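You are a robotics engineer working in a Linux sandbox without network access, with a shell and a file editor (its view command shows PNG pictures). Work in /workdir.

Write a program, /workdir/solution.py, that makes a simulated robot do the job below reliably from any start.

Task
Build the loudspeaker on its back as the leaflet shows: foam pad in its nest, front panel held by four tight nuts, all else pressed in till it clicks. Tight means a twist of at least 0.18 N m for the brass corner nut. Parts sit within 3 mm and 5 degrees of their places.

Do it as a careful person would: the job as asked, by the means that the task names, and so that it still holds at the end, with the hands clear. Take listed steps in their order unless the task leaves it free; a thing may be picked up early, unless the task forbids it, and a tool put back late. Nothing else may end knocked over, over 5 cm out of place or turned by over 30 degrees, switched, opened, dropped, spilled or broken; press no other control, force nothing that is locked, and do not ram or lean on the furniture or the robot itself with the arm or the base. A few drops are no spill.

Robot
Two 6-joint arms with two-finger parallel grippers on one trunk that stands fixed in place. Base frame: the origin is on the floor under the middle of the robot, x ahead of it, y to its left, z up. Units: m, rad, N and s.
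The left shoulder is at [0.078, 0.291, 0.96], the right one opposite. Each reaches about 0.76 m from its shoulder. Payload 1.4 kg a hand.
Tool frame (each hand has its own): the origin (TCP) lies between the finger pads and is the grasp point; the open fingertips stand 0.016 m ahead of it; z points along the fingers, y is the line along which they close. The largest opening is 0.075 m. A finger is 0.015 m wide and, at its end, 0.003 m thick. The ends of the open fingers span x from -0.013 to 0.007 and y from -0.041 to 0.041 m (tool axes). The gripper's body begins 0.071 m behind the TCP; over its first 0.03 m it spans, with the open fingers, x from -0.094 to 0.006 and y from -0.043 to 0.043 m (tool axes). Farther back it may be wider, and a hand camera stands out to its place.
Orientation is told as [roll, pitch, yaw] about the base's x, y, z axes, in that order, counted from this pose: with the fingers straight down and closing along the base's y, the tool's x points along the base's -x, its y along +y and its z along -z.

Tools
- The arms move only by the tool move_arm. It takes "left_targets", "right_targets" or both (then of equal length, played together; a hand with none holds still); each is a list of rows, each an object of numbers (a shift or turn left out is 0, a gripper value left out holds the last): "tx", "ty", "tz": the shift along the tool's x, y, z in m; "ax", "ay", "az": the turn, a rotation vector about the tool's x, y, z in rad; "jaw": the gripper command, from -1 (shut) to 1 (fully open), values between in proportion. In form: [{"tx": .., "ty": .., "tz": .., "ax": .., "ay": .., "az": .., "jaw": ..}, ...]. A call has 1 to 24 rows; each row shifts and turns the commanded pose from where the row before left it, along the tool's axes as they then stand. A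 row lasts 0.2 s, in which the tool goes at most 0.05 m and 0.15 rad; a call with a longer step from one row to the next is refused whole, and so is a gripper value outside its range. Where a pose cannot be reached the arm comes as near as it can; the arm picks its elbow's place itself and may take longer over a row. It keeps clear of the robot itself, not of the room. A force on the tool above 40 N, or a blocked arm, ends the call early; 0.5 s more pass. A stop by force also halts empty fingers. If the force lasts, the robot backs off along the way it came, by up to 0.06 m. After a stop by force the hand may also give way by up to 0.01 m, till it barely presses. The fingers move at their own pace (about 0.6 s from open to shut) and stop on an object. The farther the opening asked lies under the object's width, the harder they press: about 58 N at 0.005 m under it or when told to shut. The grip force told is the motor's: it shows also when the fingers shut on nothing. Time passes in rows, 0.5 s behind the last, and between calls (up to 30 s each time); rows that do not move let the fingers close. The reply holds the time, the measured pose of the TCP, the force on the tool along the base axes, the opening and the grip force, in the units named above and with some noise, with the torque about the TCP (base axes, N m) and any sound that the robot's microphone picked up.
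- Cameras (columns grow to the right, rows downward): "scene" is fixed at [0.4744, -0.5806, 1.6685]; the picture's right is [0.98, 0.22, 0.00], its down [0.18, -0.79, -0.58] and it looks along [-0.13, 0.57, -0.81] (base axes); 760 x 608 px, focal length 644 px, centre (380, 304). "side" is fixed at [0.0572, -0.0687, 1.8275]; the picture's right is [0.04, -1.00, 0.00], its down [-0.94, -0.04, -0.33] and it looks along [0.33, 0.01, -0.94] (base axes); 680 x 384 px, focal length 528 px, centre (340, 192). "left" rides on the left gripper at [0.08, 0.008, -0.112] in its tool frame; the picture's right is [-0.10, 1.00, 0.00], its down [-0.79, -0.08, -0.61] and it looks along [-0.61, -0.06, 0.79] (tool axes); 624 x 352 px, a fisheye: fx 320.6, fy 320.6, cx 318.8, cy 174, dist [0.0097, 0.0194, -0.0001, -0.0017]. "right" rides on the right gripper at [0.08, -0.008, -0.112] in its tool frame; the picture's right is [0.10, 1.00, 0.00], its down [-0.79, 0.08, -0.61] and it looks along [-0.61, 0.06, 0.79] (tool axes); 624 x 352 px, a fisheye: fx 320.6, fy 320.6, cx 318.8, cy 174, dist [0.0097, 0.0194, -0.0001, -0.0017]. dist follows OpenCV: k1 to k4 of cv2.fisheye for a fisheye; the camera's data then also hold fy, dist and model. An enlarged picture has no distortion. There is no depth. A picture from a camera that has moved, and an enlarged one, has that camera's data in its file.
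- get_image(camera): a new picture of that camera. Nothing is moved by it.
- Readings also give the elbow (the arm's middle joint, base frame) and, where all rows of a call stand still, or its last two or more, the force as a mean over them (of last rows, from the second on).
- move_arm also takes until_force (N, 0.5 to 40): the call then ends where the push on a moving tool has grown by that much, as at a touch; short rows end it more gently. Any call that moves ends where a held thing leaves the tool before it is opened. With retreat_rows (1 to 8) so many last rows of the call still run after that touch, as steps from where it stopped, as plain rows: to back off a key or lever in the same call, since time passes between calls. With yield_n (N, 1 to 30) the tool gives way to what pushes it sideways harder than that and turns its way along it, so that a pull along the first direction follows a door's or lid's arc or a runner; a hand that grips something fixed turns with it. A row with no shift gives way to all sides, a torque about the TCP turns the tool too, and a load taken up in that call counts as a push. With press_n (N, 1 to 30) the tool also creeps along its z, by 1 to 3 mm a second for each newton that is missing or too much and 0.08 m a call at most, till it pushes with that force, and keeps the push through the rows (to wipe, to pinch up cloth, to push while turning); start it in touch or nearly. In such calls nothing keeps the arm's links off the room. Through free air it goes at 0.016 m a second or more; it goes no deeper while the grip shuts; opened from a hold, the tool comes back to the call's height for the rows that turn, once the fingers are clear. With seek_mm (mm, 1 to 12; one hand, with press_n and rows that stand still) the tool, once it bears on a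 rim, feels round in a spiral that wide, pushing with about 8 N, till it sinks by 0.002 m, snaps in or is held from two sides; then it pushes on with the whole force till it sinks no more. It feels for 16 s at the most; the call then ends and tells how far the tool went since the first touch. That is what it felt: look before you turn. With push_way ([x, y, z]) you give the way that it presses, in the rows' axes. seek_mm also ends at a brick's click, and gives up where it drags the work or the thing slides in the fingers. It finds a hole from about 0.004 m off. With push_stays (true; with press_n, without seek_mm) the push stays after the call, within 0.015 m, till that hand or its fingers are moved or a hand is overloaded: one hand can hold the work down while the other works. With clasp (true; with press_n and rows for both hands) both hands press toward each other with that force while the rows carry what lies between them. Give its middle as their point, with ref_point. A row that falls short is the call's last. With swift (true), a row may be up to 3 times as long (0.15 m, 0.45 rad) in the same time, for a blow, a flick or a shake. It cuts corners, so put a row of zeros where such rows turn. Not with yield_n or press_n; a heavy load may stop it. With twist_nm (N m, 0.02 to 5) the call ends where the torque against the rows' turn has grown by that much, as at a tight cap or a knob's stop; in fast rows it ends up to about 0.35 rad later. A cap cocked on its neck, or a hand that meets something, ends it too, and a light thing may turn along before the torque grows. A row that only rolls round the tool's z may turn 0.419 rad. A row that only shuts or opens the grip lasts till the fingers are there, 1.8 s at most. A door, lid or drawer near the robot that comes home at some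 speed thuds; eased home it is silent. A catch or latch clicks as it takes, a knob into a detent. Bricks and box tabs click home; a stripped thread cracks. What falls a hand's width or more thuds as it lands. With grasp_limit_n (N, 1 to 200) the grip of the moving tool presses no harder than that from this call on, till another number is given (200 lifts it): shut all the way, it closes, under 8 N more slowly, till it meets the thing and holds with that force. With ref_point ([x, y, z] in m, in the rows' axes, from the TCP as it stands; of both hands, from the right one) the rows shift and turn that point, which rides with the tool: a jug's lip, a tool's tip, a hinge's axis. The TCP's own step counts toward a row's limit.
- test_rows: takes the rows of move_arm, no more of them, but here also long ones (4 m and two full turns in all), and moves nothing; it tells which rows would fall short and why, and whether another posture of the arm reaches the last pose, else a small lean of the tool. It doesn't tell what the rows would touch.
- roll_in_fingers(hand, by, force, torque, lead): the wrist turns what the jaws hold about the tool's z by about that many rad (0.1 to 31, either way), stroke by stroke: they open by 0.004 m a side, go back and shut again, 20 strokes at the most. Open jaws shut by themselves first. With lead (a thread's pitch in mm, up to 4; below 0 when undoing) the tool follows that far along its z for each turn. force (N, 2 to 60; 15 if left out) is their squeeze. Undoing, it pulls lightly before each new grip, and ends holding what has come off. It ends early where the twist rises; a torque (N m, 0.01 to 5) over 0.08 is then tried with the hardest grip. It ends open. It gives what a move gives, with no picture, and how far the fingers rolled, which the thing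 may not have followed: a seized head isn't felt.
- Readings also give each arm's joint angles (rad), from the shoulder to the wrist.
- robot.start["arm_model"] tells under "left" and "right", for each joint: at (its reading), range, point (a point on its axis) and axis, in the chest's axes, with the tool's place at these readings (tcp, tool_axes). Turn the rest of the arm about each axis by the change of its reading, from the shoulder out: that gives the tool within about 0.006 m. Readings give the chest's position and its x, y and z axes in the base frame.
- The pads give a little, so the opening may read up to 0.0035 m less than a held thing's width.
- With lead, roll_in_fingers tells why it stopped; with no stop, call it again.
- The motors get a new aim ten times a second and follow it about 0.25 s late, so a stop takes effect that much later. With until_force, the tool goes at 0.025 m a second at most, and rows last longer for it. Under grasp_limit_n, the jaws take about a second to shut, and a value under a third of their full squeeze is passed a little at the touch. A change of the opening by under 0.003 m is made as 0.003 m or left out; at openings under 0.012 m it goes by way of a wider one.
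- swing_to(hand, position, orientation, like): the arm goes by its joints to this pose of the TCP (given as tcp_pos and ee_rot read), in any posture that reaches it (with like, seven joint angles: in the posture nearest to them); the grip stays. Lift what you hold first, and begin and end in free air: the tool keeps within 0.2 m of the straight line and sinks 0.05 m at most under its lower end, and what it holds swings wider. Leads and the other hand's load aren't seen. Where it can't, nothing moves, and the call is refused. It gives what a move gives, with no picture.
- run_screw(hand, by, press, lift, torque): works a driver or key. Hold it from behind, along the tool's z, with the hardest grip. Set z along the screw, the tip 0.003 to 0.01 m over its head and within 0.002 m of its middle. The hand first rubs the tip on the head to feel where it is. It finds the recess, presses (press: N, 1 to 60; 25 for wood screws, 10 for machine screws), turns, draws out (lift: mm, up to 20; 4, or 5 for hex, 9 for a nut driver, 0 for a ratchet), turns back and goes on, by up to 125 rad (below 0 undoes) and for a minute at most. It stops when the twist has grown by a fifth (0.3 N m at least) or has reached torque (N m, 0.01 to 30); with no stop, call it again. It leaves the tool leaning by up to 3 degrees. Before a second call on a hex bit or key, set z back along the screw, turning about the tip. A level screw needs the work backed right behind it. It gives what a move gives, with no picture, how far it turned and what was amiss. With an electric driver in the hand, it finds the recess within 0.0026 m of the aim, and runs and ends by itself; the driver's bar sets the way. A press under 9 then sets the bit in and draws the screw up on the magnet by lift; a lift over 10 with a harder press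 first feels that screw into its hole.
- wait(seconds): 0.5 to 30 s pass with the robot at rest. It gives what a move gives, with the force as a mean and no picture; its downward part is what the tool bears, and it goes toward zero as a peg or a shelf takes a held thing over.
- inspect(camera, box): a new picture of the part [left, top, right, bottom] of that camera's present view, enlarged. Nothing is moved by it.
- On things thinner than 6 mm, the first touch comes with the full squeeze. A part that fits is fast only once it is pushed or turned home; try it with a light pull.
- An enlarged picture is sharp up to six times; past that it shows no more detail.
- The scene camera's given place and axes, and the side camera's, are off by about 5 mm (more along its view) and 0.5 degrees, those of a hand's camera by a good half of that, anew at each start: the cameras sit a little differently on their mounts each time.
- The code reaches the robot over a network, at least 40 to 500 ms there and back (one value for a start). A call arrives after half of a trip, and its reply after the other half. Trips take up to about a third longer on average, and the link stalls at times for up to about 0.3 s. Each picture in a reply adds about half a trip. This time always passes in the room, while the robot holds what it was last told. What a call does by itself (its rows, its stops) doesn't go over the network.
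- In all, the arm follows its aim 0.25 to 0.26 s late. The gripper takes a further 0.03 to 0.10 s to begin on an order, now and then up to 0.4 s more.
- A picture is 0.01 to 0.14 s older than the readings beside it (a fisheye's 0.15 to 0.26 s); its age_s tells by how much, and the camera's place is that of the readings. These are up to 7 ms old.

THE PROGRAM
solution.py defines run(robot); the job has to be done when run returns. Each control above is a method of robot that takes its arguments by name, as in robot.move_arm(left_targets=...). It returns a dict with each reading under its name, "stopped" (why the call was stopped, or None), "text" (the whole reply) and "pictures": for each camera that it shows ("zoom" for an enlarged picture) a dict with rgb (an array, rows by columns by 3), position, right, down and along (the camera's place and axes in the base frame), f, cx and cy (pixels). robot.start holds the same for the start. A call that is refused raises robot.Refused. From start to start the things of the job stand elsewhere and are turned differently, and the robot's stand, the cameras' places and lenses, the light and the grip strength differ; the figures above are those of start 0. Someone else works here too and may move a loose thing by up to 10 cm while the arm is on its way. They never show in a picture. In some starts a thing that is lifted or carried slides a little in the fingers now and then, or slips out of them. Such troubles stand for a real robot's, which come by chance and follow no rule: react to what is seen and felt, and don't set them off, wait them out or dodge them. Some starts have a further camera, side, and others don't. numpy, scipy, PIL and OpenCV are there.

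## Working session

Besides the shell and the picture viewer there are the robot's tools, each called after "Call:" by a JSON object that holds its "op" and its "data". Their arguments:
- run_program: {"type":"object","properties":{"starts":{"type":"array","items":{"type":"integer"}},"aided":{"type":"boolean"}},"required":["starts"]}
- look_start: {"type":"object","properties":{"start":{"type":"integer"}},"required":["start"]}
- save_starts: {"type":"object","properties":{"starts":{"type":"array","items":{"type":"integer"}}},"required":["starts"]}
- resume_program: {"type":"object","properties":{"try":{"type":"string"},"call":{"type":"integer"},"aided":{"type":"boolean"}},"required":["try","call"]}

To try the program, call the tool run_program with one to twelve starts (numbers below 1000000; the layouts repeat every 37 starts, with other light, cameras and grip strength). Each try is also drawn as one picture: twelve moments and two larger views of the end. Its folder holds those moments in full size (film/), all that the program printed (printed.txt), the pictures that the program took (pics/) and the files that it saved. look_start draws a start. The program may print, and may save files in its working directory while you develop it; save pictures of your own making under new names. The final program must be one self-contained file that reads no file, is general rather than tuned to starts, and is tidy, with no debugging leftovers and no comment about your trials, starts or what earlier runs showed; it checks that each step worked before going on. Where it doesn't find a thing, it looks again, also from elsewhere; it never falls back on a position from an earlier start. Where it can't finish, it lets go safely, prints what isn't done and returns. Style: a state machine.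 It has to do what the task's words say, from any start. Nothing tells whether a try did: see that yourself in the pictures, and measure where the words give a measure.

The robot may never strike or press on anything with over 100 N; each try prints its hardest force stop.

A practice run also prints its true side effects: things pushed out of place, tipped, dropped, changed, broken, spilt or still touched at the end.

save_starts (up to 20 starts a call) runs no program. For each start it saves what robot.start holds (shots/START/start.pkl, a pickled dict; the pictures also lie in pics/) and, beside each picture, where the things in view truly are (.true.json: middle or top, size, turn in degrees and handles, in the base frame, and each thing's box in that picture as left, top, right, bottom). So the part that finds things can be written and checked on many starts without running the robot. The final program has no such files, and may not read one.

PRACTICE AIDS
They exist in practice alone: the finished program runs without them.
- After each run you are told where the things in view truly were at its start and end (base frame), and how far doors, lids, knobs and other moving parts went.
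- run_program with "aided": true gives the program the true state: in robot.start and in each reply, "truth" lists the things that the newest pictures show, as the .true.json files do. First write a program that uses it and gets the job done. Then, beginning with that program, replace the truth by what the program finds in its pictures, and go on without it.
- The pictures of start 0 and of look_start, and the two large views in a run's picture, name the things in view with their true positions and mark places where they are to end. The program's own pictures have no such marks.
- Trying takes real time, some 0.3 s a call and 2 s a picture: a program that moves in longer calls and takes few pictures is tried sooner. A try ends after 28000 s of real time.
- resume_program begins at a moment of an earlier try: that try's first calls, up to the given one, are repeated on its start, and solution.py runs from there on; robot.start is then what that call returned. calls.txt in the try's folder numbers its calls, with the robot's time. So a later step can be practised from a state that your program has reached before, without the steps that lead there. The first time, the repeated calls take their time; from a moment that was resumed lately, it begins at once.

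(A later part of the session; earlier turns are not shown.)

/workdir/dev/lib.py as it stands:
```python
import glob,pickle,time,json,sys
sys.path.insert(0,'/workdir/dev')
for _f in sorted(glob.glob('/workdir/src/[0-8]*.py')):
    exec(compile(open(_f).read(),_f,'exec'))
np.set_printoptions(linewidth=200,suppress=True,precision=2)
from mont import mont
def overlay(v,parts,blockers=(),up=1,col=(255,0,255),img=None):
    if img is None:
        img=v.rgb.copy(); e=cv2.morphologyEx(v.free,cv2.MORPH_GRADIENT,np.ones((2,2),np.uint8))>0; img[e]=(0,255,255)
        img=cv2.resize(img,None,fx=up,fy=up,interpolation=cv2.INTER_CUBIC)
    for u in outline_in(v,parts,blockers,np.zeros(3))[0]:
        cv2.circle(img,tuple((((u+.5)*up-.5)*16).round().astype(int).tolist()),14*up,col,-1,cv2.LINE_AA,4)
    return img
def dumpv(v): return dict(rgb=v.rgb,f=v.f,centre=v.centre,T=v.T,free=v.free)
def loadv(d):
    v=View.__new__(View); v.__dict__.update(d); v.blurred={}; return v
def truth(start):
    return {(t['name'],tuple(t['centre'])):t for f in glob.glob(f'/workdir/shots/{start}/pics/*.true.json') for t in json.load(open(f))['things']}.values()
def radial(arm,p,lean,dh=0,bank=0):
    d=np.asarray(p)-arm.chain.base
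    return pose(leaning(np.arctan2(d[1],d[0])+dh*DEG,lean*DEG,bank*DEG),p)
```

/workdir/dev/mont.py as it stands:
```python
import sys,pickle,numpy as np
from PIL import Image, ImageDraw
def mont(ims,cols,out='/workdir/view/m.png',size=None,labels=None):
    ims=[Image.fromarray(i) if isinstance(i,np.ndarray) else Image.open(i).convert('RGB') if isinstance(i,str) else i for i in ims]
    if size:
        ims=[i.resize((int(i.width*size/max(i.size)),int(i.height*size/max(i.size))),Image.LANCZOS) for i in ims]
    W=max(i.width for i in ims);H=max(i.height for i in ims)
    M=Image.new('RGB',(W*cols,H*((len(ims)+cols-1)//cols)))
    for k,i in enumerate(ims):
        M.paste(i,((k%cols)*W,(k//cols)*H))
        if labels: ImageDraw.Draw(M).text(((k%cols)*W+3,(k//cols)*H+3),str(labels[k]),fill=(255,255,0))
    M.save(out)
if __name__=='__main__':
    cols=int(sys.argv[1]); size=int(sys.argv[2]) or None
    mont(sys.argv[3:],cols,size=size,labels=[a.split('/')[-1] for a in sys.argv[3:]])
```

```bash
cd /workdir && sed -n 585,616p runs/051_start160/log.txt | cut -c1-260; ls runs/051_start160/pics | sed -n 1,4p; ls runs/051_start160/pics | grep -E "^(16[0-9])_" ; cat src/65_bench.py
```

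```text
   tighten 7/-0/-0 [-0.0 -0.7 9.6] w 21.2 F [-1.9 -0.6 -0.1] Mz +0.500 lag [9.2 24.0 -23.9 10.1 9.7 -65.6]
   jaw 50 -> 50.2
LOOK nut c754 t1770 u215 r3514
   see nut r 120/-10/-0 0.68 moved [0.6 0.6 1.0] 0.2deg tilt 0 err [1.0 -0.6 -0.7] y-7 t0 #158
PLAN nut c760 t1785 u215 r3528
   plan nut right 3.9 final 15/30/-0 31/30/0 G [-4.3 0.0 20.4] open [44.5 44.5]
PICK nut c760 t1785 u215 r3528
   see nut r 15/30/0 0.57 moved [0.2 -1.1 -0.0] 0.1deg tilt 0 err [0.8 0.6 -0.7] y-7 t0 #159
   trim 15/29/-2 [-1.3 3.2 0.3] -> [-2.0 -0.2 0.3] 3 calls
   jaw 0 -> 20.5
   see nut r 15/29/-1 0.70 moved [1.2 0.0 0.6] 0.5deg tilt 1 err [-0.1 -1.3 -0.3] y-7 t1 #160
INSERT nut c772 t1809 u216 r3552
   held 0.62 [0.1 -0.0 0.2 0.6 -0.9 -0.3] w 20.5 err [-1.9 1.5 1.7] y9 t0 #161
   cabinet 0.64/356 [-0.7 -0.8 0.5] [-0.7 -0.2 -7.9] total [-78.4 -1.1 9.2] true [-79.0 0.0 -1553.3] #162
   cabinet 0.64/355 [-0.1 0.0 0.5] [-0.8 0.1 -0.5] total [-78.4 -1.1 8.7] true [-79.0 0.0 -1553.3] #163
   stud 0.63/20 [0.4 -0.5 -0.0]
   held 0.12 [-0.1 0.0 -0.1 0.3 -4.0 -0.1] w 20.5 err [-1.0 0.9 2.3] y9 t1 #164
   cabinet 0.61/331 [-0.7 1.2 0.7] [-1.4 -3.7 1.9] total [-78.9 -0.2 10.6] true [-79.0 0.0 -1553.3] #165
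   peck 31/28/-1 [-0.1 1.0 5.1] lag [-0.5 19.5 6.9 7.2 14.6 0.9]
   cabinet 0.60/331 [-1.6 0.3 0.1] [-2.4 -3.3 0.4] total [-80.2 -0.2 11.0] true [-79.0 0.0 -1553.3] #166
   landed 0.37 off [-6.37 -4.25 -5.7] tilt 1.5 Fz -0.3 #167
      ! 784 heard: thud
   jaw 44 -> 44.5
STANCE nut c785 t1829 u216 r3597
   cabinet 0.59/189 [0.3 0.8 0.2] [0.6 -3.2 -3.4] total [-79.3 1.0 7.6] true [-79.0 0.0 -1553.3] #168
   nut 0.09 height -99.0 err [-0.2 114.1 -11.6] y-99 t0 at [97.0 58.0 99.5] #169
   cabinet 0.62/309 [-0.3 -1.1 0.7] [-0.0 -2.7 -1.5] total [-79.3 0.1 6.1] true [-79.0 0.0 -1553.3] #170
   nut 0.26 height -99.0 err [-0.2 115.2 -11.6] y-99 t0 at [97.0 58.0 99.5] #171
   cabinet 0.69/269 [2.2 0.3 0.8] [-1.9 1.4 8.1] total [-77.7 -0.6 14.2] true [-79.0 0.0 -1553.3] #172
   nut 0.00 height -99.0 err [-2.3 115.1 -11.6] y-99 t0 at [97.0 58.0 99.5] #173
   TROUBLE Lost('the nut is not on its stud')
RECOVER nut c797 t1851 u217 r3619
000_left.json
000_left.png
000_right.json
000_right.png
160_zoom.json
160_zoom.png
161_zoom.json
161_zoom.png


# ---------------------------------------------------------------- getting about and looking

PARKED = np.array([0.22, 0.52, 1.03])
# Where the left hand looks over the board from: mm from the board's middle, then heading, lean and bank in degrees.
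OUTLOOKS = [(-60, 60, 200, -20, 5, 0), (0, 20, 150, 0, 25, 0), (-20, -40, 160, 10, 20, 10), (-130, 90, 140, 0, 10, 0),
            (10, 120, 150, -50, 30, 10), (-70, 170, 170, -60, 0, 0), (-70, 200, 160, -120, -12, 0),
            (-20, 270, 150, -75, 15, -15), (-110, 290, 190, 10, -10, 0), (-60, 400, 170, 20, -10, 0)]
SEARCH_ORDER = ("panel", "woofer", "ring", "foam", "crossover", "tweeter", "tube", "capacitor", "nut")
SEEN = 0.3


class Bench:
    """Both arms, and what they know of the table."""

    def __init__(self, robot):
        self.link, self.kinds = Link(robot), make_kinds()
        self.arms = [Arm(self.link, side) for side in ("left", "right")]
        self.fixed = {name: self.fixed_view(picture) for name, picture in robot.start["pictures"].items()
                      if name not in ("left", "right")}
        self.scene, self.reviewed, self.arm, self.goal, self.mirages = None, None, self.arms[0], np.eye(4), []

    def go(self, arm, T, opening=None):
        """Takes a hand, with what it holds, to a pose by a free way."""
        self.arm, self.goal, goal = arm, T, arm.joints(T)
        if arm.calibration.rough_joints(T)[1] < 0:
            raise OutOfReach("a pose is out of the arm's reach")
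        points = hand_points(max(arm.opening, opening or 0))
        if arm.held:
            points = np.vstack([points, moved(arm.H, arm.held.kind.skin)])
        up, across, down = route(arm, self.scene.relief(arm.held), goal, points) if self.scene else ([], [goal], [])
        if up:
            arm.follow(up, rest=0)
        if arm.adrift:
            arm.anchor()
        arm.follow(across, rest=0 if down else 2, opening=opening)
        if down:
            arm.follow(down)

    def park(self, *arms):
        for arm in arms:
            place = PARKED * [1, arm.sign, 1]
            T = pose(leaning(np.arctan2(*(place - arm.chain.base)[1::-1]), 15 * DEG), place)
            if np.abs(arm.joints(T) - arm.q).max() > 0.15:
                self.go(arm, T)

    def travel(self, arm, T, opening=None):
        self.park(*(other for other in self.arms if other is not arm))
        self.go(arm, T, opening)

    def fixed_view(self, picture):
        view = View(picture)
        view.cover([hull for arm in self.arms for hull in arm.hulls()] + [hull for hull, _ in trunk_shape().hulls()])
        return view

    def find_board(self):
        """Finds the board with the fixed cameras or, failing that, with those of the hands."""
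        self.scene = None
        self.park(*self.arms)
        views = [self.fixed_view(self.link("get_image", camera=name)["pictures"][name]) for name in self.fixed]
        score, board = find_board(views + list(self.fixed.values()), self.kinds, 0.007)
        for arm in self.arms:
            if score < 0.6:
                self.travel(arm, pose(leaning(-0.3 * arm.sign, 0), (0.38, 0.1 * arm.sign, 1.04)))
                score, board = max((score, board), find_board([arm.look("wide")], self.kinds, 0.05), key=lambda x: x[0])
        if score < 0.4:
            raise Trouble("the work board is not to be seen")
        self.scene, self.reviewed = Scene(self.kinds, board), board

    def outlooks(self, arm):
        """Takes a hand over its half of the board, and yields a picture from each place."""
        relief = self.scene.relief()
        changes = grid((0, -30, 30, -60, 60), (0, 10, -10, 20), (0, 30))
        for x, y, z, heading, lean, bank in OUTLOOKS:
            places = (np.array([x, y * arm.sign, z]) + changes * [1, 0, 1]) * MM
            poses = self.scene.board @ pose(leaning(heading * arm.sign * DEG, (lean + changes[:, 1]) * DEG,
                                                    bank * arm.sign * DEG), places)
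            cost = awkwardness(arm, relief, poses, MAX_OPENING, 0.02) + np.abs(changes) @ (0.03, 0.1, 0.03)
            if np.isfinite(cost.min()):
                try:
                    self.travel(arm, poses[cost.argmin()], MAX_OPENING)
                except OutOfReach:
                    arm.barred.append(self.goal)
                else:
                    yield arm.look("wide")

    def calibrate(self):
        """Learns where each hand truly is by the board and the cabinet, and returns the pictures taken for it."""
        views, landmarks = [], self.scene.parts()
        for arm in self.arms:
            arm.calibration, arm.grip_frame, arm.finger_doubt = Calibration(arm.chain), np.eye(4), 6.0
            taken = [(view, arm.learn_from(view, landmarks)) for view in self.outlooks(arm)]
            if sum(good for _, good in taken) < 4:
                raise Trouble(f"the {arm.side} camera does not make out the cabinet")
            arm.find_fingers([view for view, _ in taken[:5]])
            views += [view for view, _ in taken]
        return views

    def find_trunk(self, views):
        """Finds the robot's own shelf in the views; the shoulders tell its place only within a centimetre."""
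        T = shift(np.mean([arm.calibration.base_shift for arm in self.arms], 0))
        twists = spreads(np.diag([0.007, 0.003, 0.001]), [0.006 * Z])
        found = fit(views, [(trunk_shape(), T)], T[:3, 3], twists, self.scene.parts())
        self.scene.trunk = trunk_shape(), found.move @ T if found.score > SEEN else T

    def tiles(self):
        """Enlarged pictures of the table from those fixed cameras that show the cabinet."""
        self.park(*self.arms)
        views, board = [], self.scene.board
        for name, whole in self.fixed.items():
            tiles = []
            for y in (-0.28, 0, 0.28):
                pixels = whole.project(moved(board, [0, y, 0]) + 0.21 * around(16))
                box = np.clip([pixels.min(0), pixels.max(0)], 0, whole.free.shape[::-1]).round().astype(int)
                if np.diff(box, axis=0).min() > 40:
                    tiles.append(self.fixed_view(self.link("inspect", camera=name, box=box.ravel().tolist())["pictures"]["zoom"]))
            found = fit(tiles, self.scene.parts(), board[:3, 3], spreads(np.eye(3) * 0.01, np.eye(3) * 0.01))
            for tile in tiles if found.score > 0.5 else ():
                tile.T, tile.blurred = inv(found.move) @ tile.T, {}
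                views.append(tile)
        return views

    def views_round(self, point):
        """Pictures of the surroundings of a point from above, one from each side."""
        views = []
        for side in (Y, -Y):
            with suppress(NoWay):
                arm, T = viewpoint(self.scene, self.arms, point, 2.0, unit(Z + 0.4 * side))
                self.travel(arm, T, MAX_OPENING)
                views.append(arm.look("wide", at=point))
        return views

    def has_gone(self, thing, views):
        """Whether the views show the place of a part without the part."""
        others = self.scene.parts(thing)
        chosen = best_views(views, self.scene.under(thing.middle, thing.kind), others, 3)
        return bool(chosen) and refine(chosen, thing.kind, thing.T, others, 0.002).score < 0.4

    def take_stock(self, views, wanted):
        """Looks for those of the wanted parts that the scene lacks, or that have gone from their places."""
        scene = self.scene
        gone = [thing for thing in scene.things if not thing.seated and self.has_gone(thing, views)]
        scene.things = [thing for thing in scene.things if thing not in gone]
        for name in SEARCH_ORDER:
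            kind, missing = self.kinds[name], wanted.count(name) - len(scene.loose(name))
            if missing > 0:
                found = [sighting for sighting in search(views, scene, kind, missing, scene.things) if not any(
                    other is kind and np.linalg.norm(moved(sighting.T, kind.middle) - place) < 0.01
                    for other, place in self.mirages)]
                known = [thing for thing in gone if thing.kind is kind]
                for T, _ in distinct(kind, found + [Sighting(thing.T, 0.4) for thing in known])[:missing]:
                    scene.add(next((thing for thing in known if thing.T is T), Thing(kind, T)))

    def face(self, thing, facing=None):
        """Brings a camera close to a part, and returns that arm."""
        arm, T = viewpoint(self.scene, self.arms, thing.middle, np.clip(thing.kind.size / 0.045, 1, 1.5), facing)
        self.travel(arm, T, MAX_OPENING)
        return arm

    def examine(self, thing, facing=None):
        """Finds the pose of a loose part from close by; tells whether the part is there."""
        scene, kind = self.scene, thing.kind
        try:
            view, others = self.face(thing, facing).look(kind.zoom, at=thing.middle), scene.parts(thing)
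        except NoWay:
            return False
        found = refine([view], kind, thing.T, others, 0.003)
        if found.score < 0.6 or thing is not scene.panel:
            spot = scene.under(thing.middle, kind)
            heights = scene.relief(thing).height(spot + grid(*[np.linspace(-1, 1, 9) * (kind.size + 0.004)] * 2))
            hows = ["level"] if np.abs(heights - spot[2]).max() < 0.002 else ["level", "tilted"]
            anew, tumbled = (locate([view], scene, kind, spot, others, some) for some in (hows, ["tumbled"]))
            anew = tumbled if tumbled.score > anew.score + 0.03 else anew
            found = anew if anew.score > found.score - 0.03 else found
        return self.note(thing, found, view)

    def note(self, thing, found, view):
        """Takes over a sighting of a part, if it is credible."""
        kind, others, blue = thing.kind, self.scene.parts(thing), thing.kind.name == "capacitor"
        if (found.score <= SEEN or self.scene.in_wood(moved(found.T, kind.middle), kind)
                or blue and not shows_blue(view, kind, found.T, others)):
            return False
        thing.update(found.T)
        if blue:
            thing.up += silver_end(view, thing, others)
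        return True

    def sight_resting(self, arm, thing, lift=0.0005, tilt=0.008, perhaps=None):
        """Corrects the pose of a part from where the hand is, also trying another pose; tells whether the part is there."""
        view, guesses = arm.look(thing.kind.zoom, at=thing.middle), [thing] + [Thing(thing.kind, perhaps)] * (perhaps is not None)
        found = [track(view, guess, self.scene.parts(thing), guess.middle, np.diag([0.001, 0.001, lift]),
                       np.diag([tilt, tilt, min(0.0012 / thing.kind.reach, 0.05)])) for guess in guesses]
        return self.note(thing, max(found, key=lambda sighting: sighting.score), view)

    def sight_in_depth(self, thing, seat):
        """Finds a part near its seat in the cabinet from two sides, which tells its height and tilt too."""
        scene, views = self.scene, []
        for side in (Y, -Y):
            view = self.face(thing, unit(Z + 0.6 * side)).look("normal", at=thing.middle)
            view.T, view.blurred = inv(self.sight_cabinet(self.arm, thing.middle, view)) @ view.T, {}
            views.append(view)
        for view in views:
            view.T = scene.cabinet.T @ view.T
        guesses = [scene.cabinet.T @ seat @ pose(turn(Y * tilt), Z * abs(tilt) * thing.kind.reach) for tilt in (0, 0.1, -0.1)]
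        found = [refine(views, thing.kind, T, scene.parts(thing), 0.003, 0.002, 0.04) for T in guesses + [thing.T]]
        return self.note(thing, max(found, key=lambda sighting: sighting.score), views[0])

    def sight_held(self, arm):
        """Corrects the pose of the part in the fingers, where it may have slid."""
        thing, T = arm.held, arm.T
        thing.T = T @ arm.H
        if thing.kind.soft:
            return
        shifts = np.array([0.0003 * unit(np.cross(Z, T[:3, 1])), 0.0005 * T[:3, 1], 0.001 * Z])
        view, pad, found = arm.look(thing.kind.zoom, at=thing.middle), moved(T, PAD), None
        for angle in np.array([0, 10, -10, 22, -22, 35, -35]) * DEG:
            guess = Thing(thing.kind, pose(turn(T[:3, 1] * angle), pad) @ shift(-pad) @ thing.T)
            other = track(view, guess, self.scene.parts(thing), T[:3, 3], shifts, (T[:3, :3] * [0.01, 0.03, 0.01]).T)
            if found is None or other.score > max(found.score + 0.12, 0.55):
                found = other
            if found.score > 0.6 or not found.score:
                break
        if found.score > 0.2:
            thing.update(found.T)
            arm.H = inv(T) @ thing.T

    def sight_stud(self, arm, seat):
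        """The seat of a nut, moved to where its stud stands in the panel's wider hole."""
        view = arm.look("normal", at=moved(self.scene.cabinet.T, seat[:3, 3]))
        T = self.sight_cabinet(arm, moved(self.scene.cabinet.T, seat[:3, 3]), view)
        found = fit([view], [(stud_shape(), T @ seat)], moved(T, seat[:3, 3]), spreads(np.eye(3)[:2] * 0.0007), [arm.held.part])
        return inv(T) @ found.move @ T @ seat if found.score > 0.35 else seat

    def sight_landing(self, arm, place):
        """How far from a place in the cabinet the held part has come down, and whether it was made out.

        One picture tells the height roughly and, if the part has come down at the place's height, the rest exactly.
        """
        thing, point = arm.held, moved(self.scene.cabinet.T, place)
        thing.T, view = arm.T @ arm.H, arm.look("normal", at=point)
        point, sight = moved(self.sight_cabinet(arm, point, view), place), thing.middle - view.eye
        height = thing.T[2, 3] - point[2]
        T = shift(-sight * height * sight[2] / (sight[2] ** 2 + (2 * thing.kind.size) ** 2)) @ thing.T
        found = refine([view], thing.kind, T, self.scene.parts(thing), 0.001, 1e-5, 0.02)
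        return np.r_[((found.T if found.score > 0.2 else T)[:3, 3] - point)[:2], height], found.score > 0.25

    def review_cabinet(self):
        """Looks at the cabinet from an easy posture if it seems to have moved, for a stretched arm misjudges its place."""
        if np.linalg.norm((self.scene.cabinet.T - self.reviewed)[:3, 3]) > 0.006:
            point = moved(self.scene.cabinet.T, np.array([-60, 0, RIM]) * MM)
            arm, T = viewpoint(self.scene, self.arms, point, 1.5)
            self.travel(arm, T, MAX_OPENING)
            self.reviewed = self.sight_cabinet(arm, point, arm.look("wide", at=point), 0.025)

    def sight_cabinet(self, arm, point, view=None, spread=0.01):
        """Finds the cabinet anew round a point of it, and returns its pose as this arm sees it."""
        scene, view = self.scene, view or arm.look("wide" if arm.held is self.scene.panel else "normal", at=point)
        parts, others = [thing.part for thing in scene.assembly], scene.parts(*scene.assembly)
        found = fit([view], parts, point, spreads(np.diag([0.002, 0.002, 0.001]), np.diag([0.004, 0.004, 0.01])), others)
        if found.score < 0.55:
            twists = spreads(np.diag([spread, spread, 0.002]), np.diag([0.005, 0.005, 5 * spread]))
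            wider = fit_hard([view], parts, point, twists, others, 0.55, round(spread / MM))
            found = wider if wider.score > found.score + 0.05 else found
        if found.score < 0.35:
            self.reviewed = np.eye(4)
            raise Trouble("the cabinet is not where it was")
        T = found.move @ scene.cabinet.T
        scene.move_assembly(T)
        return T
```

```bash
cd /workdir && ls runs/051_start160/pics | tail -5; ls runs/051_start160 | head -30; ls runs/051_start160 | wc -l; cat dev/harness.py
```

```text
995_zoom.png
996_zoom.json
996_zoom.png
998_zoom.json
998_zoom.png
calls.txt
ck0000.pkl
ck0050.pkl
ck0070.pkl
ck0076.pkl
ck0080.pkl
ck0084.pkl
ck0092.pkl
ck0096.pkl
ck0110.pkl
ck0113.pkl
ck0124.pkl
ck0152.pkl
ck0165.pkl
ck0177.pkl
ck0186.pkl
ck0191.pkl
ck0201.pkl
ck0227.pkl
ck0231.pkl
ck0238.pkl
ck0246.pkl
ck0250.pkl
ck0257.pkl
ck0280.pkl
ck0289.pkl
ck0293.pkl
ck0303.pkl
ck0323.pkl
ck0326.pkl
518
"""dev wrapper: logs, overlays, checkpoints."""
import lib, traceback, os, io, resource
from lib import *
G=type('G',(),{})(); G.calls=0; G.time=0; G.truth=[]; G.n=0; G.b=None; G.f=None; G.notes=[]; G.cab=None; G.depth=0; G.all={}; G.seat=np.eye(4)
def log(*a):
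    if G.f is None: G.f=open('log.txt','a')
    print(*a,file=G.f,flush=True)
def mm(v): return '['+' '.join('%.1f'%(x*1000) for x in v)+']'
def hl(T):
    h=np.degrees(np.arctan2(-T[0,1],T[1,1])); f=spin(-h*DEG)[:3,:3]@T[:3,2]; return '%.0f/%.0f/%.0f'%(h,np.degrees(np.arctan2(f[0],-f[2])),np.degrees(np.arcsin(T[2,1])))
def wrapm(cls,name):
    def deco(fn):
        old=getattr(cls,name); setattr(cls,name,lambda *a,**k: fn(old,*a,**k))
    return deco
def save(view,parts,tag,blockers=()):
    G.n+=1; cv2.imwrite('my%03d_%s.jpg'%(G.n,tag),overlay(view,parts,blockers)[...,::-1],[cv2.IMWRITE_JPEG_QUALITY,80])
    pickle.dump(dict(png=cv2.imencode('.jpg',view.rgb,[cv2.IMWRITE_JPEG_QUALITY,97])[1],free=cv2.imencode('.png',view.free)[1],f=view.f,centre=view.centre,T=view.T,things=[(t.kind.name,t.T,t.seated) for t in G.b.scene.things],board=G.b.scene.board,index=G.b.scene.things.index(G.b.thing) if G.b.thing in G.b.scene.things else -1,truth=G.truth),open('v%03d.pkl'%G.n,'wb'))
    return '#%d'%G.n
LONG={'foam':'pad','crossover':'crossover board'}
def true_of(thing):
    """truth of the thing, relative to the estimate (both relative to the cabinet)"""
    S=G.b.scene; c=[t for t in G.truth if t['name'].endswith(LONG.get(thing.kind.name,thing.kind.name))]
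    if not c or G.cab is None: return ''
    off=S.board[:3,3]-np.r_[G.cab0[:2],.7705]
    t=min(c,key=lambda t:np.linalg.norm(t['centre']+off-thing.middle))
    return 'err %s y%.0f t%s'%(mm(t['centre']+off-thing.middle),t['yaw'],t['tilt'])+(' at %s'%mm(np.array(t['centre'])-np.r_[G.cab['centre'][:2],.7705]) if G.state in('CHECK','STANCE','TIGHTEN','PRESS') else '')
@wrapm(Link,'__call__')
def _(old,self,control,**k):
    r=old(self,control,**k); G.calls+=1; G.time=r.get('time',G.time)
    if r.get('pictures') and 'truth' in r:
        G.all.update({(t['name'],tuple(np.round(np.array(t['centre'])*100))):t for t in r['truth']})
        G.truth=r['truth']; G.cab=([t for t in G.truth if 'cabinet' in t['name']] or [G.cab])[0]
    extra=[l for l in r['text'].split('\n') if not l.startswith(('left','right','chest','time'))] if control in('move_arm','swing_to','wait') else []
    extra=[l for l in extra if not l.startswith('stops so far')]
    if extra: log('      !',G.calls,' | '.join(extra)[:260])
    return r
@wrapm(Arm,'look')
def _(old,self,*a,**k):
    G.view=old(self,*a,**k); return G.view
@wrapm(Arm,'learn_from')
def _(old,self,view,marks):
    T=view.T; ok=old(self,view,marks); log('   cal',self.side,ok,mm(gap(T,view.T))); return ok
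@wrapm(Arm,'find_fingers')
def _(old,self,views):
    ok=old(self,views); log('   fingers',self.side,ok,mm(gap(np.eye(4),self.grip_frame))); return ok
@wrapm(Arm,'trim')
def _(old,self,point,goal,*a,**k):
    c=G.calls; e=moved(self.T,point)-goal; old(self,point,goal,*a,**k); log('   trim',hl(self.T),mm(e),'->',mm(moved(self.T,point)-goal),G.calls-c,'calls')
def rel(arm,point): return mm(moved(arm.T,point)-G.seat[:3,3])
@wrapm(Arm,'lower')
def _(old,self,point,depth): old(self,point,depth); log('   lower',rel(self,point))
@wrapm(Arm,'rub')
def _(old,self,point,move,angle,force,drag):
    p=moved(self.T,point); old(self,point,move,angle,force,drag); log('   rub',mm(p+move-G.seat[:3,3]),'d%.1f'%drag,'->',rel(self,point),'Fz',self.force[2])
@wrapm(Arm,'push')
def _(old,self,point,force): old(self,point,force); log('   push',force,rel(self,point),self.force)
@wrapm(Arm,'set_opening')
def _(old,self,o,**k): old(self,o,**k); log('   jaw %.0f -> %.1f'%(o*1000,self.opening*1000))
@wrapm(Arm,'play')
def _(old,self,*a,**k):
    try: old(self,*a,**k)
    finally:
        if 'swift' in k or k.get('pace')==.6: log('   %s'%('turn %.2f'%k['twist_nm'] if 'twist_nm' in k else 'back' if 'swift' in k else 'tighten'),hl(self.T),rel(self,np.array([0,0,.011])),'w %.1f'%(self.opening*1000),'F',self.force,'Mz %+.3f'%self.torque[2],'lag',mm(self.aim-self.q))
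def wrapf(name):
    def deco(fn):
        old=getattr(lib,name); setattr(lib,name,lambda *a,**k: fn(old,*a,**k))
    return deco
@wrapf('fit')
def _(old,*a,**k): G.fit=old(*a,**k); return G.fit
@wrapf('fit_hard')
def _(old,*a,**k): G.fit=old(*a,**k); return G.fit
@wrapf('find_board')
def _(old,*a): r=old(*a); log('   board %.2f'%r[0],None if r[1] is None else (r[1][:3,3]*1000,np.degrees(yaw_of(r[1])))); return r
@wrapf('search')
def _(old,views,scene,kind,*a):
    r=old(views,scene,kind,*a); log('   search',kind.name,len(views),*['%.2f%s'%(s,mm(moved(inv(scene.board)@T,kind.middle))) for T,s in r[:6]]); return r
@wrapf('likeness')
def _(old,*a): G.colour=old(*a); return G.colour
@wrapf('silver_end')
def _(old,*a): r=old(*a); log('   silver %.2f'%r); return r
@wrapf('track')
def _(old,view,thing,blockers,*a):
    r=old(view,thing,blockers,*a); G.track=r; return r
@wrapf('refine')
def _(old,*a,**k): G.refine=old(*a,**k); return G.refine
def packv(v): return dict(jpg=cv2.imencode('.jpg',v.rgb,[cv2.IMWRITE_JPEG_QUALITY,96,cv2.IMWRITE_JPEG_SAMPLING_FACTOR,cv2.IMWRITE_JPEG_SAMPLING_FACTOR_444])[1],free=cv2.imencode('.png',v.free)[1],f=v.f,centre=v.centre,T=v.T)
@wrapm(Bench,'take_stock')
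def _(old,self,views,wanted):
    pickle.dump(dict(views=[packv(v) for v in views],wanted=wanted,board=self.scene.board,things=[(t.kind.name,t.T,t.seated) for t in self.scene.things],truth=list(G.all.values()),cab0=G.cab0),open('stock%04d.pkl'%G.calls,'wb'))
    c=time.process_time(); old(self,views,wanted); log('   stock cpu %.0f'%(time.process_time()-c))
@wrapm(Bench,'note')
def _(old,self,thing,found,view):
    T=thing.T@shift(thing.kind.middle); ok=old(self,thing,found,view); d=gap(T,thing.T@shift(thing.kind.middle))
    log('   see',thing.kind.name,self.arm.side[0],hl(self.arm.T),'%.2f'%found.score,'moved',mm(d[:3]),'%.1fdeg'%np.degrees(np.linalg.norm(d[3:])),'tilt %.0f'%np.degrees(tilt_of(thing.T)),true_of(thing),save(view,[(thing.kind.shape,thing.T if found.T is None else found.T)],thing.kind.name,self.scene.parts(thing))); return ok
@wrapm(Bench,'sight_held')
def _(old,self,arm):
    H=arm.H@shift(arm.held.kind.middle); old(self,arm)
    if not arm.held.kind.soft: log('   held %.2f'%G.track.score,mm(gap(H,arm.H@shift(arm.held.kind.middle))),'w %.1f'%(arm.opening*1000),true_of(arm.held),save(G.view,[arm.held.part],'held'))
@wrapm(Bench,'sight_cabinet')
def _(old,self,arm,point,*a):
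    T0=self.scene.cabinet.T; parts=[t.part for t in self.scene.assembly]
    try: T=old(self,arm,point,*a)
    except Trouble: log('   cabinet FAILED %.2f'%G.fit.score,save(G.view,parts,'cabfail')); raise
    m=T@inv(T0); log('   cabinet %.2f/%d'%(G.fit.score,G.fit.count),mm(moved(m,point)-point),mm(rotvec(m[:3,:3])),'total',mm(gap(self.scene.board,T)[[0,1,5]]),'true',mm(np.r_[np.array(G.cab['centre'][:2])-G.cab0[:2],G.cab['yaw']*DEG]) if G.cab else '',save(G.view,[(s,m@P) for s,P in parts],'cab',self.scene.parts(*self.scene.assembly))); return T
@wrapm(Bench,'sight_stud')
def _(old,self,arm,seat):
    r=old(self,arm,seat); log('   stud %.2f/%d'%(G.fit.score,G.fit.count),mm((r-seat)[:3,3])); return r
@wrapm(Bench,'sight_landing')
def _(old,self,arm,place):
    off,seen=old(self,arm,place); log('   landed %.2f'%G.refine.score,'off [%.2f %.2f %.1f]'%tuple(off*1000),'tilt %.1f'%np.degrees(tilt_of(G.refine.T)),'Fz',arm.force[2],save(G.view,[(arm.held.kind.shape,G.refine.T)],'landed')); return off,seen
@wrapm(Arm,'touch_down')
def _(old,self,q,point):
    old(self,q,point); log('   peck',hl(self.T),rel(self,point),'lag',mm(self.aim-self.q))
@wrapm(Builder,'sight_seat')
def _(old,self,arm): G.seat=old(self,arm); return G.seat
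@wrapm(Builder,'sight_nut')
def _(old,self,arm):
    seat,h=old(self,arm); G.seat=shift(seat)
    log('   nut %.2f height %.1f'%(G.refine.score,-99 if h is None else h*1000),true_of(self.thing),save(G.view,[(self.thing.kind.shape,G.refine.T)],'nut')); return seat,h
@wrapm(Builder,'stance')
def _(old,self):
    s=old(self); k=self.step.stroke; log('   stroke',k.arm.side,np.degrees(k[2:7]).round(),'drift',mm(k.drift[0]),mm(k.drift[1])); return s
@wrapm(Arm,'haul')
def _(old,self,T,way,force):
    f=old(self,T,way,force); log('   haul %.1f'%force,mm(gap(self.T,T)),'F',self.force); return f
@wrapm(Builder,'work_in')
def _(old,self,seat,*a):
    old(self,seat,*a); log('   in',rel(self.move.arm,self.move.arm.H[:3,3]))
@wrapm(Builder,'plan')
def _(old,self):
    s=old(self); m=self.move
    if s is State.PICK: log('   plan',self.thing.kind.name,m.arm.side,'%.1f'%m.cost,'final' if self.final else 'relay to '+mm((inv(self.scene.board)@m.place.T)[:3,3]),hl(m.pick.T),hl(m.place.T),'G',mm(m.G[:3,3]),'open',mm([m.pick.opening,m.place.opening]))
    else: log('   plan failed',self.trouble); G.notes.append(self.step.name+':noway')
    return s
class Out(pickle.Pickler):
    def persistent_id(s,o):
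        if o is G.b.bench.link: return 'link'
        if o is G.b.bench.fixed: return 'fixed'
        if o is G.b.bench.kinds: return 'kinds'
        if isinstance(o,Kind): return o.name
def checkpoint(state):
    if not os.path.exists('fixed.pkl'): pickle.dump(G.b.bench.fixed,open('fixed.pkl','wb'))
    t,G.b.trouble=G.b.trouble,G.b.trouble if isinstance(G.b.trouble,Trouble) else None
    open('index.txt','a').write('%.3f %s/ck%04d.pkl\n'%(G.time,os.getcwd(),G.calls))
    Out(open('ck%04d.pkl'%G.calls,'wb')).dump(dict(b=G.b,state=state.name,calls=G.calls,time=G.time,clicks=G.b.bench.link.latched,cab0=G.cab0,cab=G.cab,n=G.n)); G.b.trouble=t
def restore(path,robot):
    link=Link(robot) if robot else None; kinds=make_kinds(); u=pickle.Unpickler(open(path,'rb'))
    known=dict(kinds,link=link,kinds=kinds,fixed=pickle.load(open(os.path.dirname(path)+'/fixed.pkl','rb'))); u.persistent_load=known.get
    d=u.load(); G.b=d['b']; G.calls=d['calls']; G.time=d['time']; G.cab0=d['cab0']; G.cab=d['cab']; G.n=d['n']; G.seat=G.b.seat if G.b.steps and G.b.scene else np.eye(4); G.colour=[0]
    if link: link.latched=d['clicks']; link.arms=G.b.bench.arms
    return State[d['state']]
@wrapm(Builder,'enter')
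def _(old,self,state):
    if G.stop(self,state): G.stop=lambda *a:False; state=State.FINISH
    G.state=state.name
    if state not in(State.CHOOSE,): log('%s %s c%d t%.0f u%.0f r%.0f'%(state.name,self.step.name if self.steps else '',G.calls,G.time,time.process_time(),time.time()-G.t0))
    checkpoint(state)
    if state is State.SEARCH: G.notes.append(self.step.name+':search')
    try: return old(self,state)
    except Exception as e:
        log('   TROUBLE',repr(e) if isinstance(e,Trouble) else ' / '.join('%s:%d'%(f.name,f.lineno) for f in traceback.extract_tb(e.__traceback__) if 'harness' not in f.filename)+' '+repr(e)); G.notes.append('%s:%s:%s'%(self.step.name if self.steps else '',state.name,type(e).__name__))
        if not isinstance(e,Trouble) or len(G.notes)>G.limit: G.stop=lambda *a:True
        raise
lib.print=log
def main(robot,skip=(),stop=lambda b,s:False,resume=None,limit=6):
    G.stop=stop; G.limit=limit; G.t0=time.time()
    if robot.start['time']>0:
        path=min(((abs(float(l.split()[0])-robot.start['time']),-i,l.split()[1]) for f in glob.glob('/workdir/runs/%s*/index.txt'%resume) for i,l in enumerate(open(f))))[2]
        state=restore(path,robot); log('RESUMED',path)
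    else:
        G.b=Builder(robot); state=State.SURVEY; G.cab=([t for t in robot.start.get('truth',[]) if 'cabinet' in t['name']] or [None])[0]; G.cab0=G.cab and G.cab['centre']; G.colour=[0]
    G.skip=skip
    if skip:
        @wrapm(Builder,'choose')
        def _(old,self):
            while self.steps and (self.step.name in skip or 13-len(self.steps) in skip): self.steps.pop(0)
            return old(self)
    G.b.run(state)
    print('left:',[s.name for s in G.b.steps],'t %.0f cpu %.0f mem %.0f'%(G.time,time.process_time(),resource.getrusage(0).ru_maxrss/1024),*G.notes[:12])
```

```bash
cd /workdir && python3 dev/mont.py 3 420 runs/051_start160/my160_* runs/051_start160/my161_* runs/051_start160/my164_* runs/051_start160/my165_* runs/051_start160/my166_* runs/051_start160/my167_*; sed -n 776,786p runs/051_start160/calls.txt | cut -c1-200
```

```text
776 1815.2 s inspect
777 1815.8 s inspect
778 1818.3 s move_arm
779 1818.8 s inspect
780 1819.5 s inspect
781 1823.2 s move_arm
782 1823.5 s inspect
783 1825.3 s move_arm
784 1826.6 s move_arm
785 1828.9 s move_arm
786 1830.9 s move_arm
```

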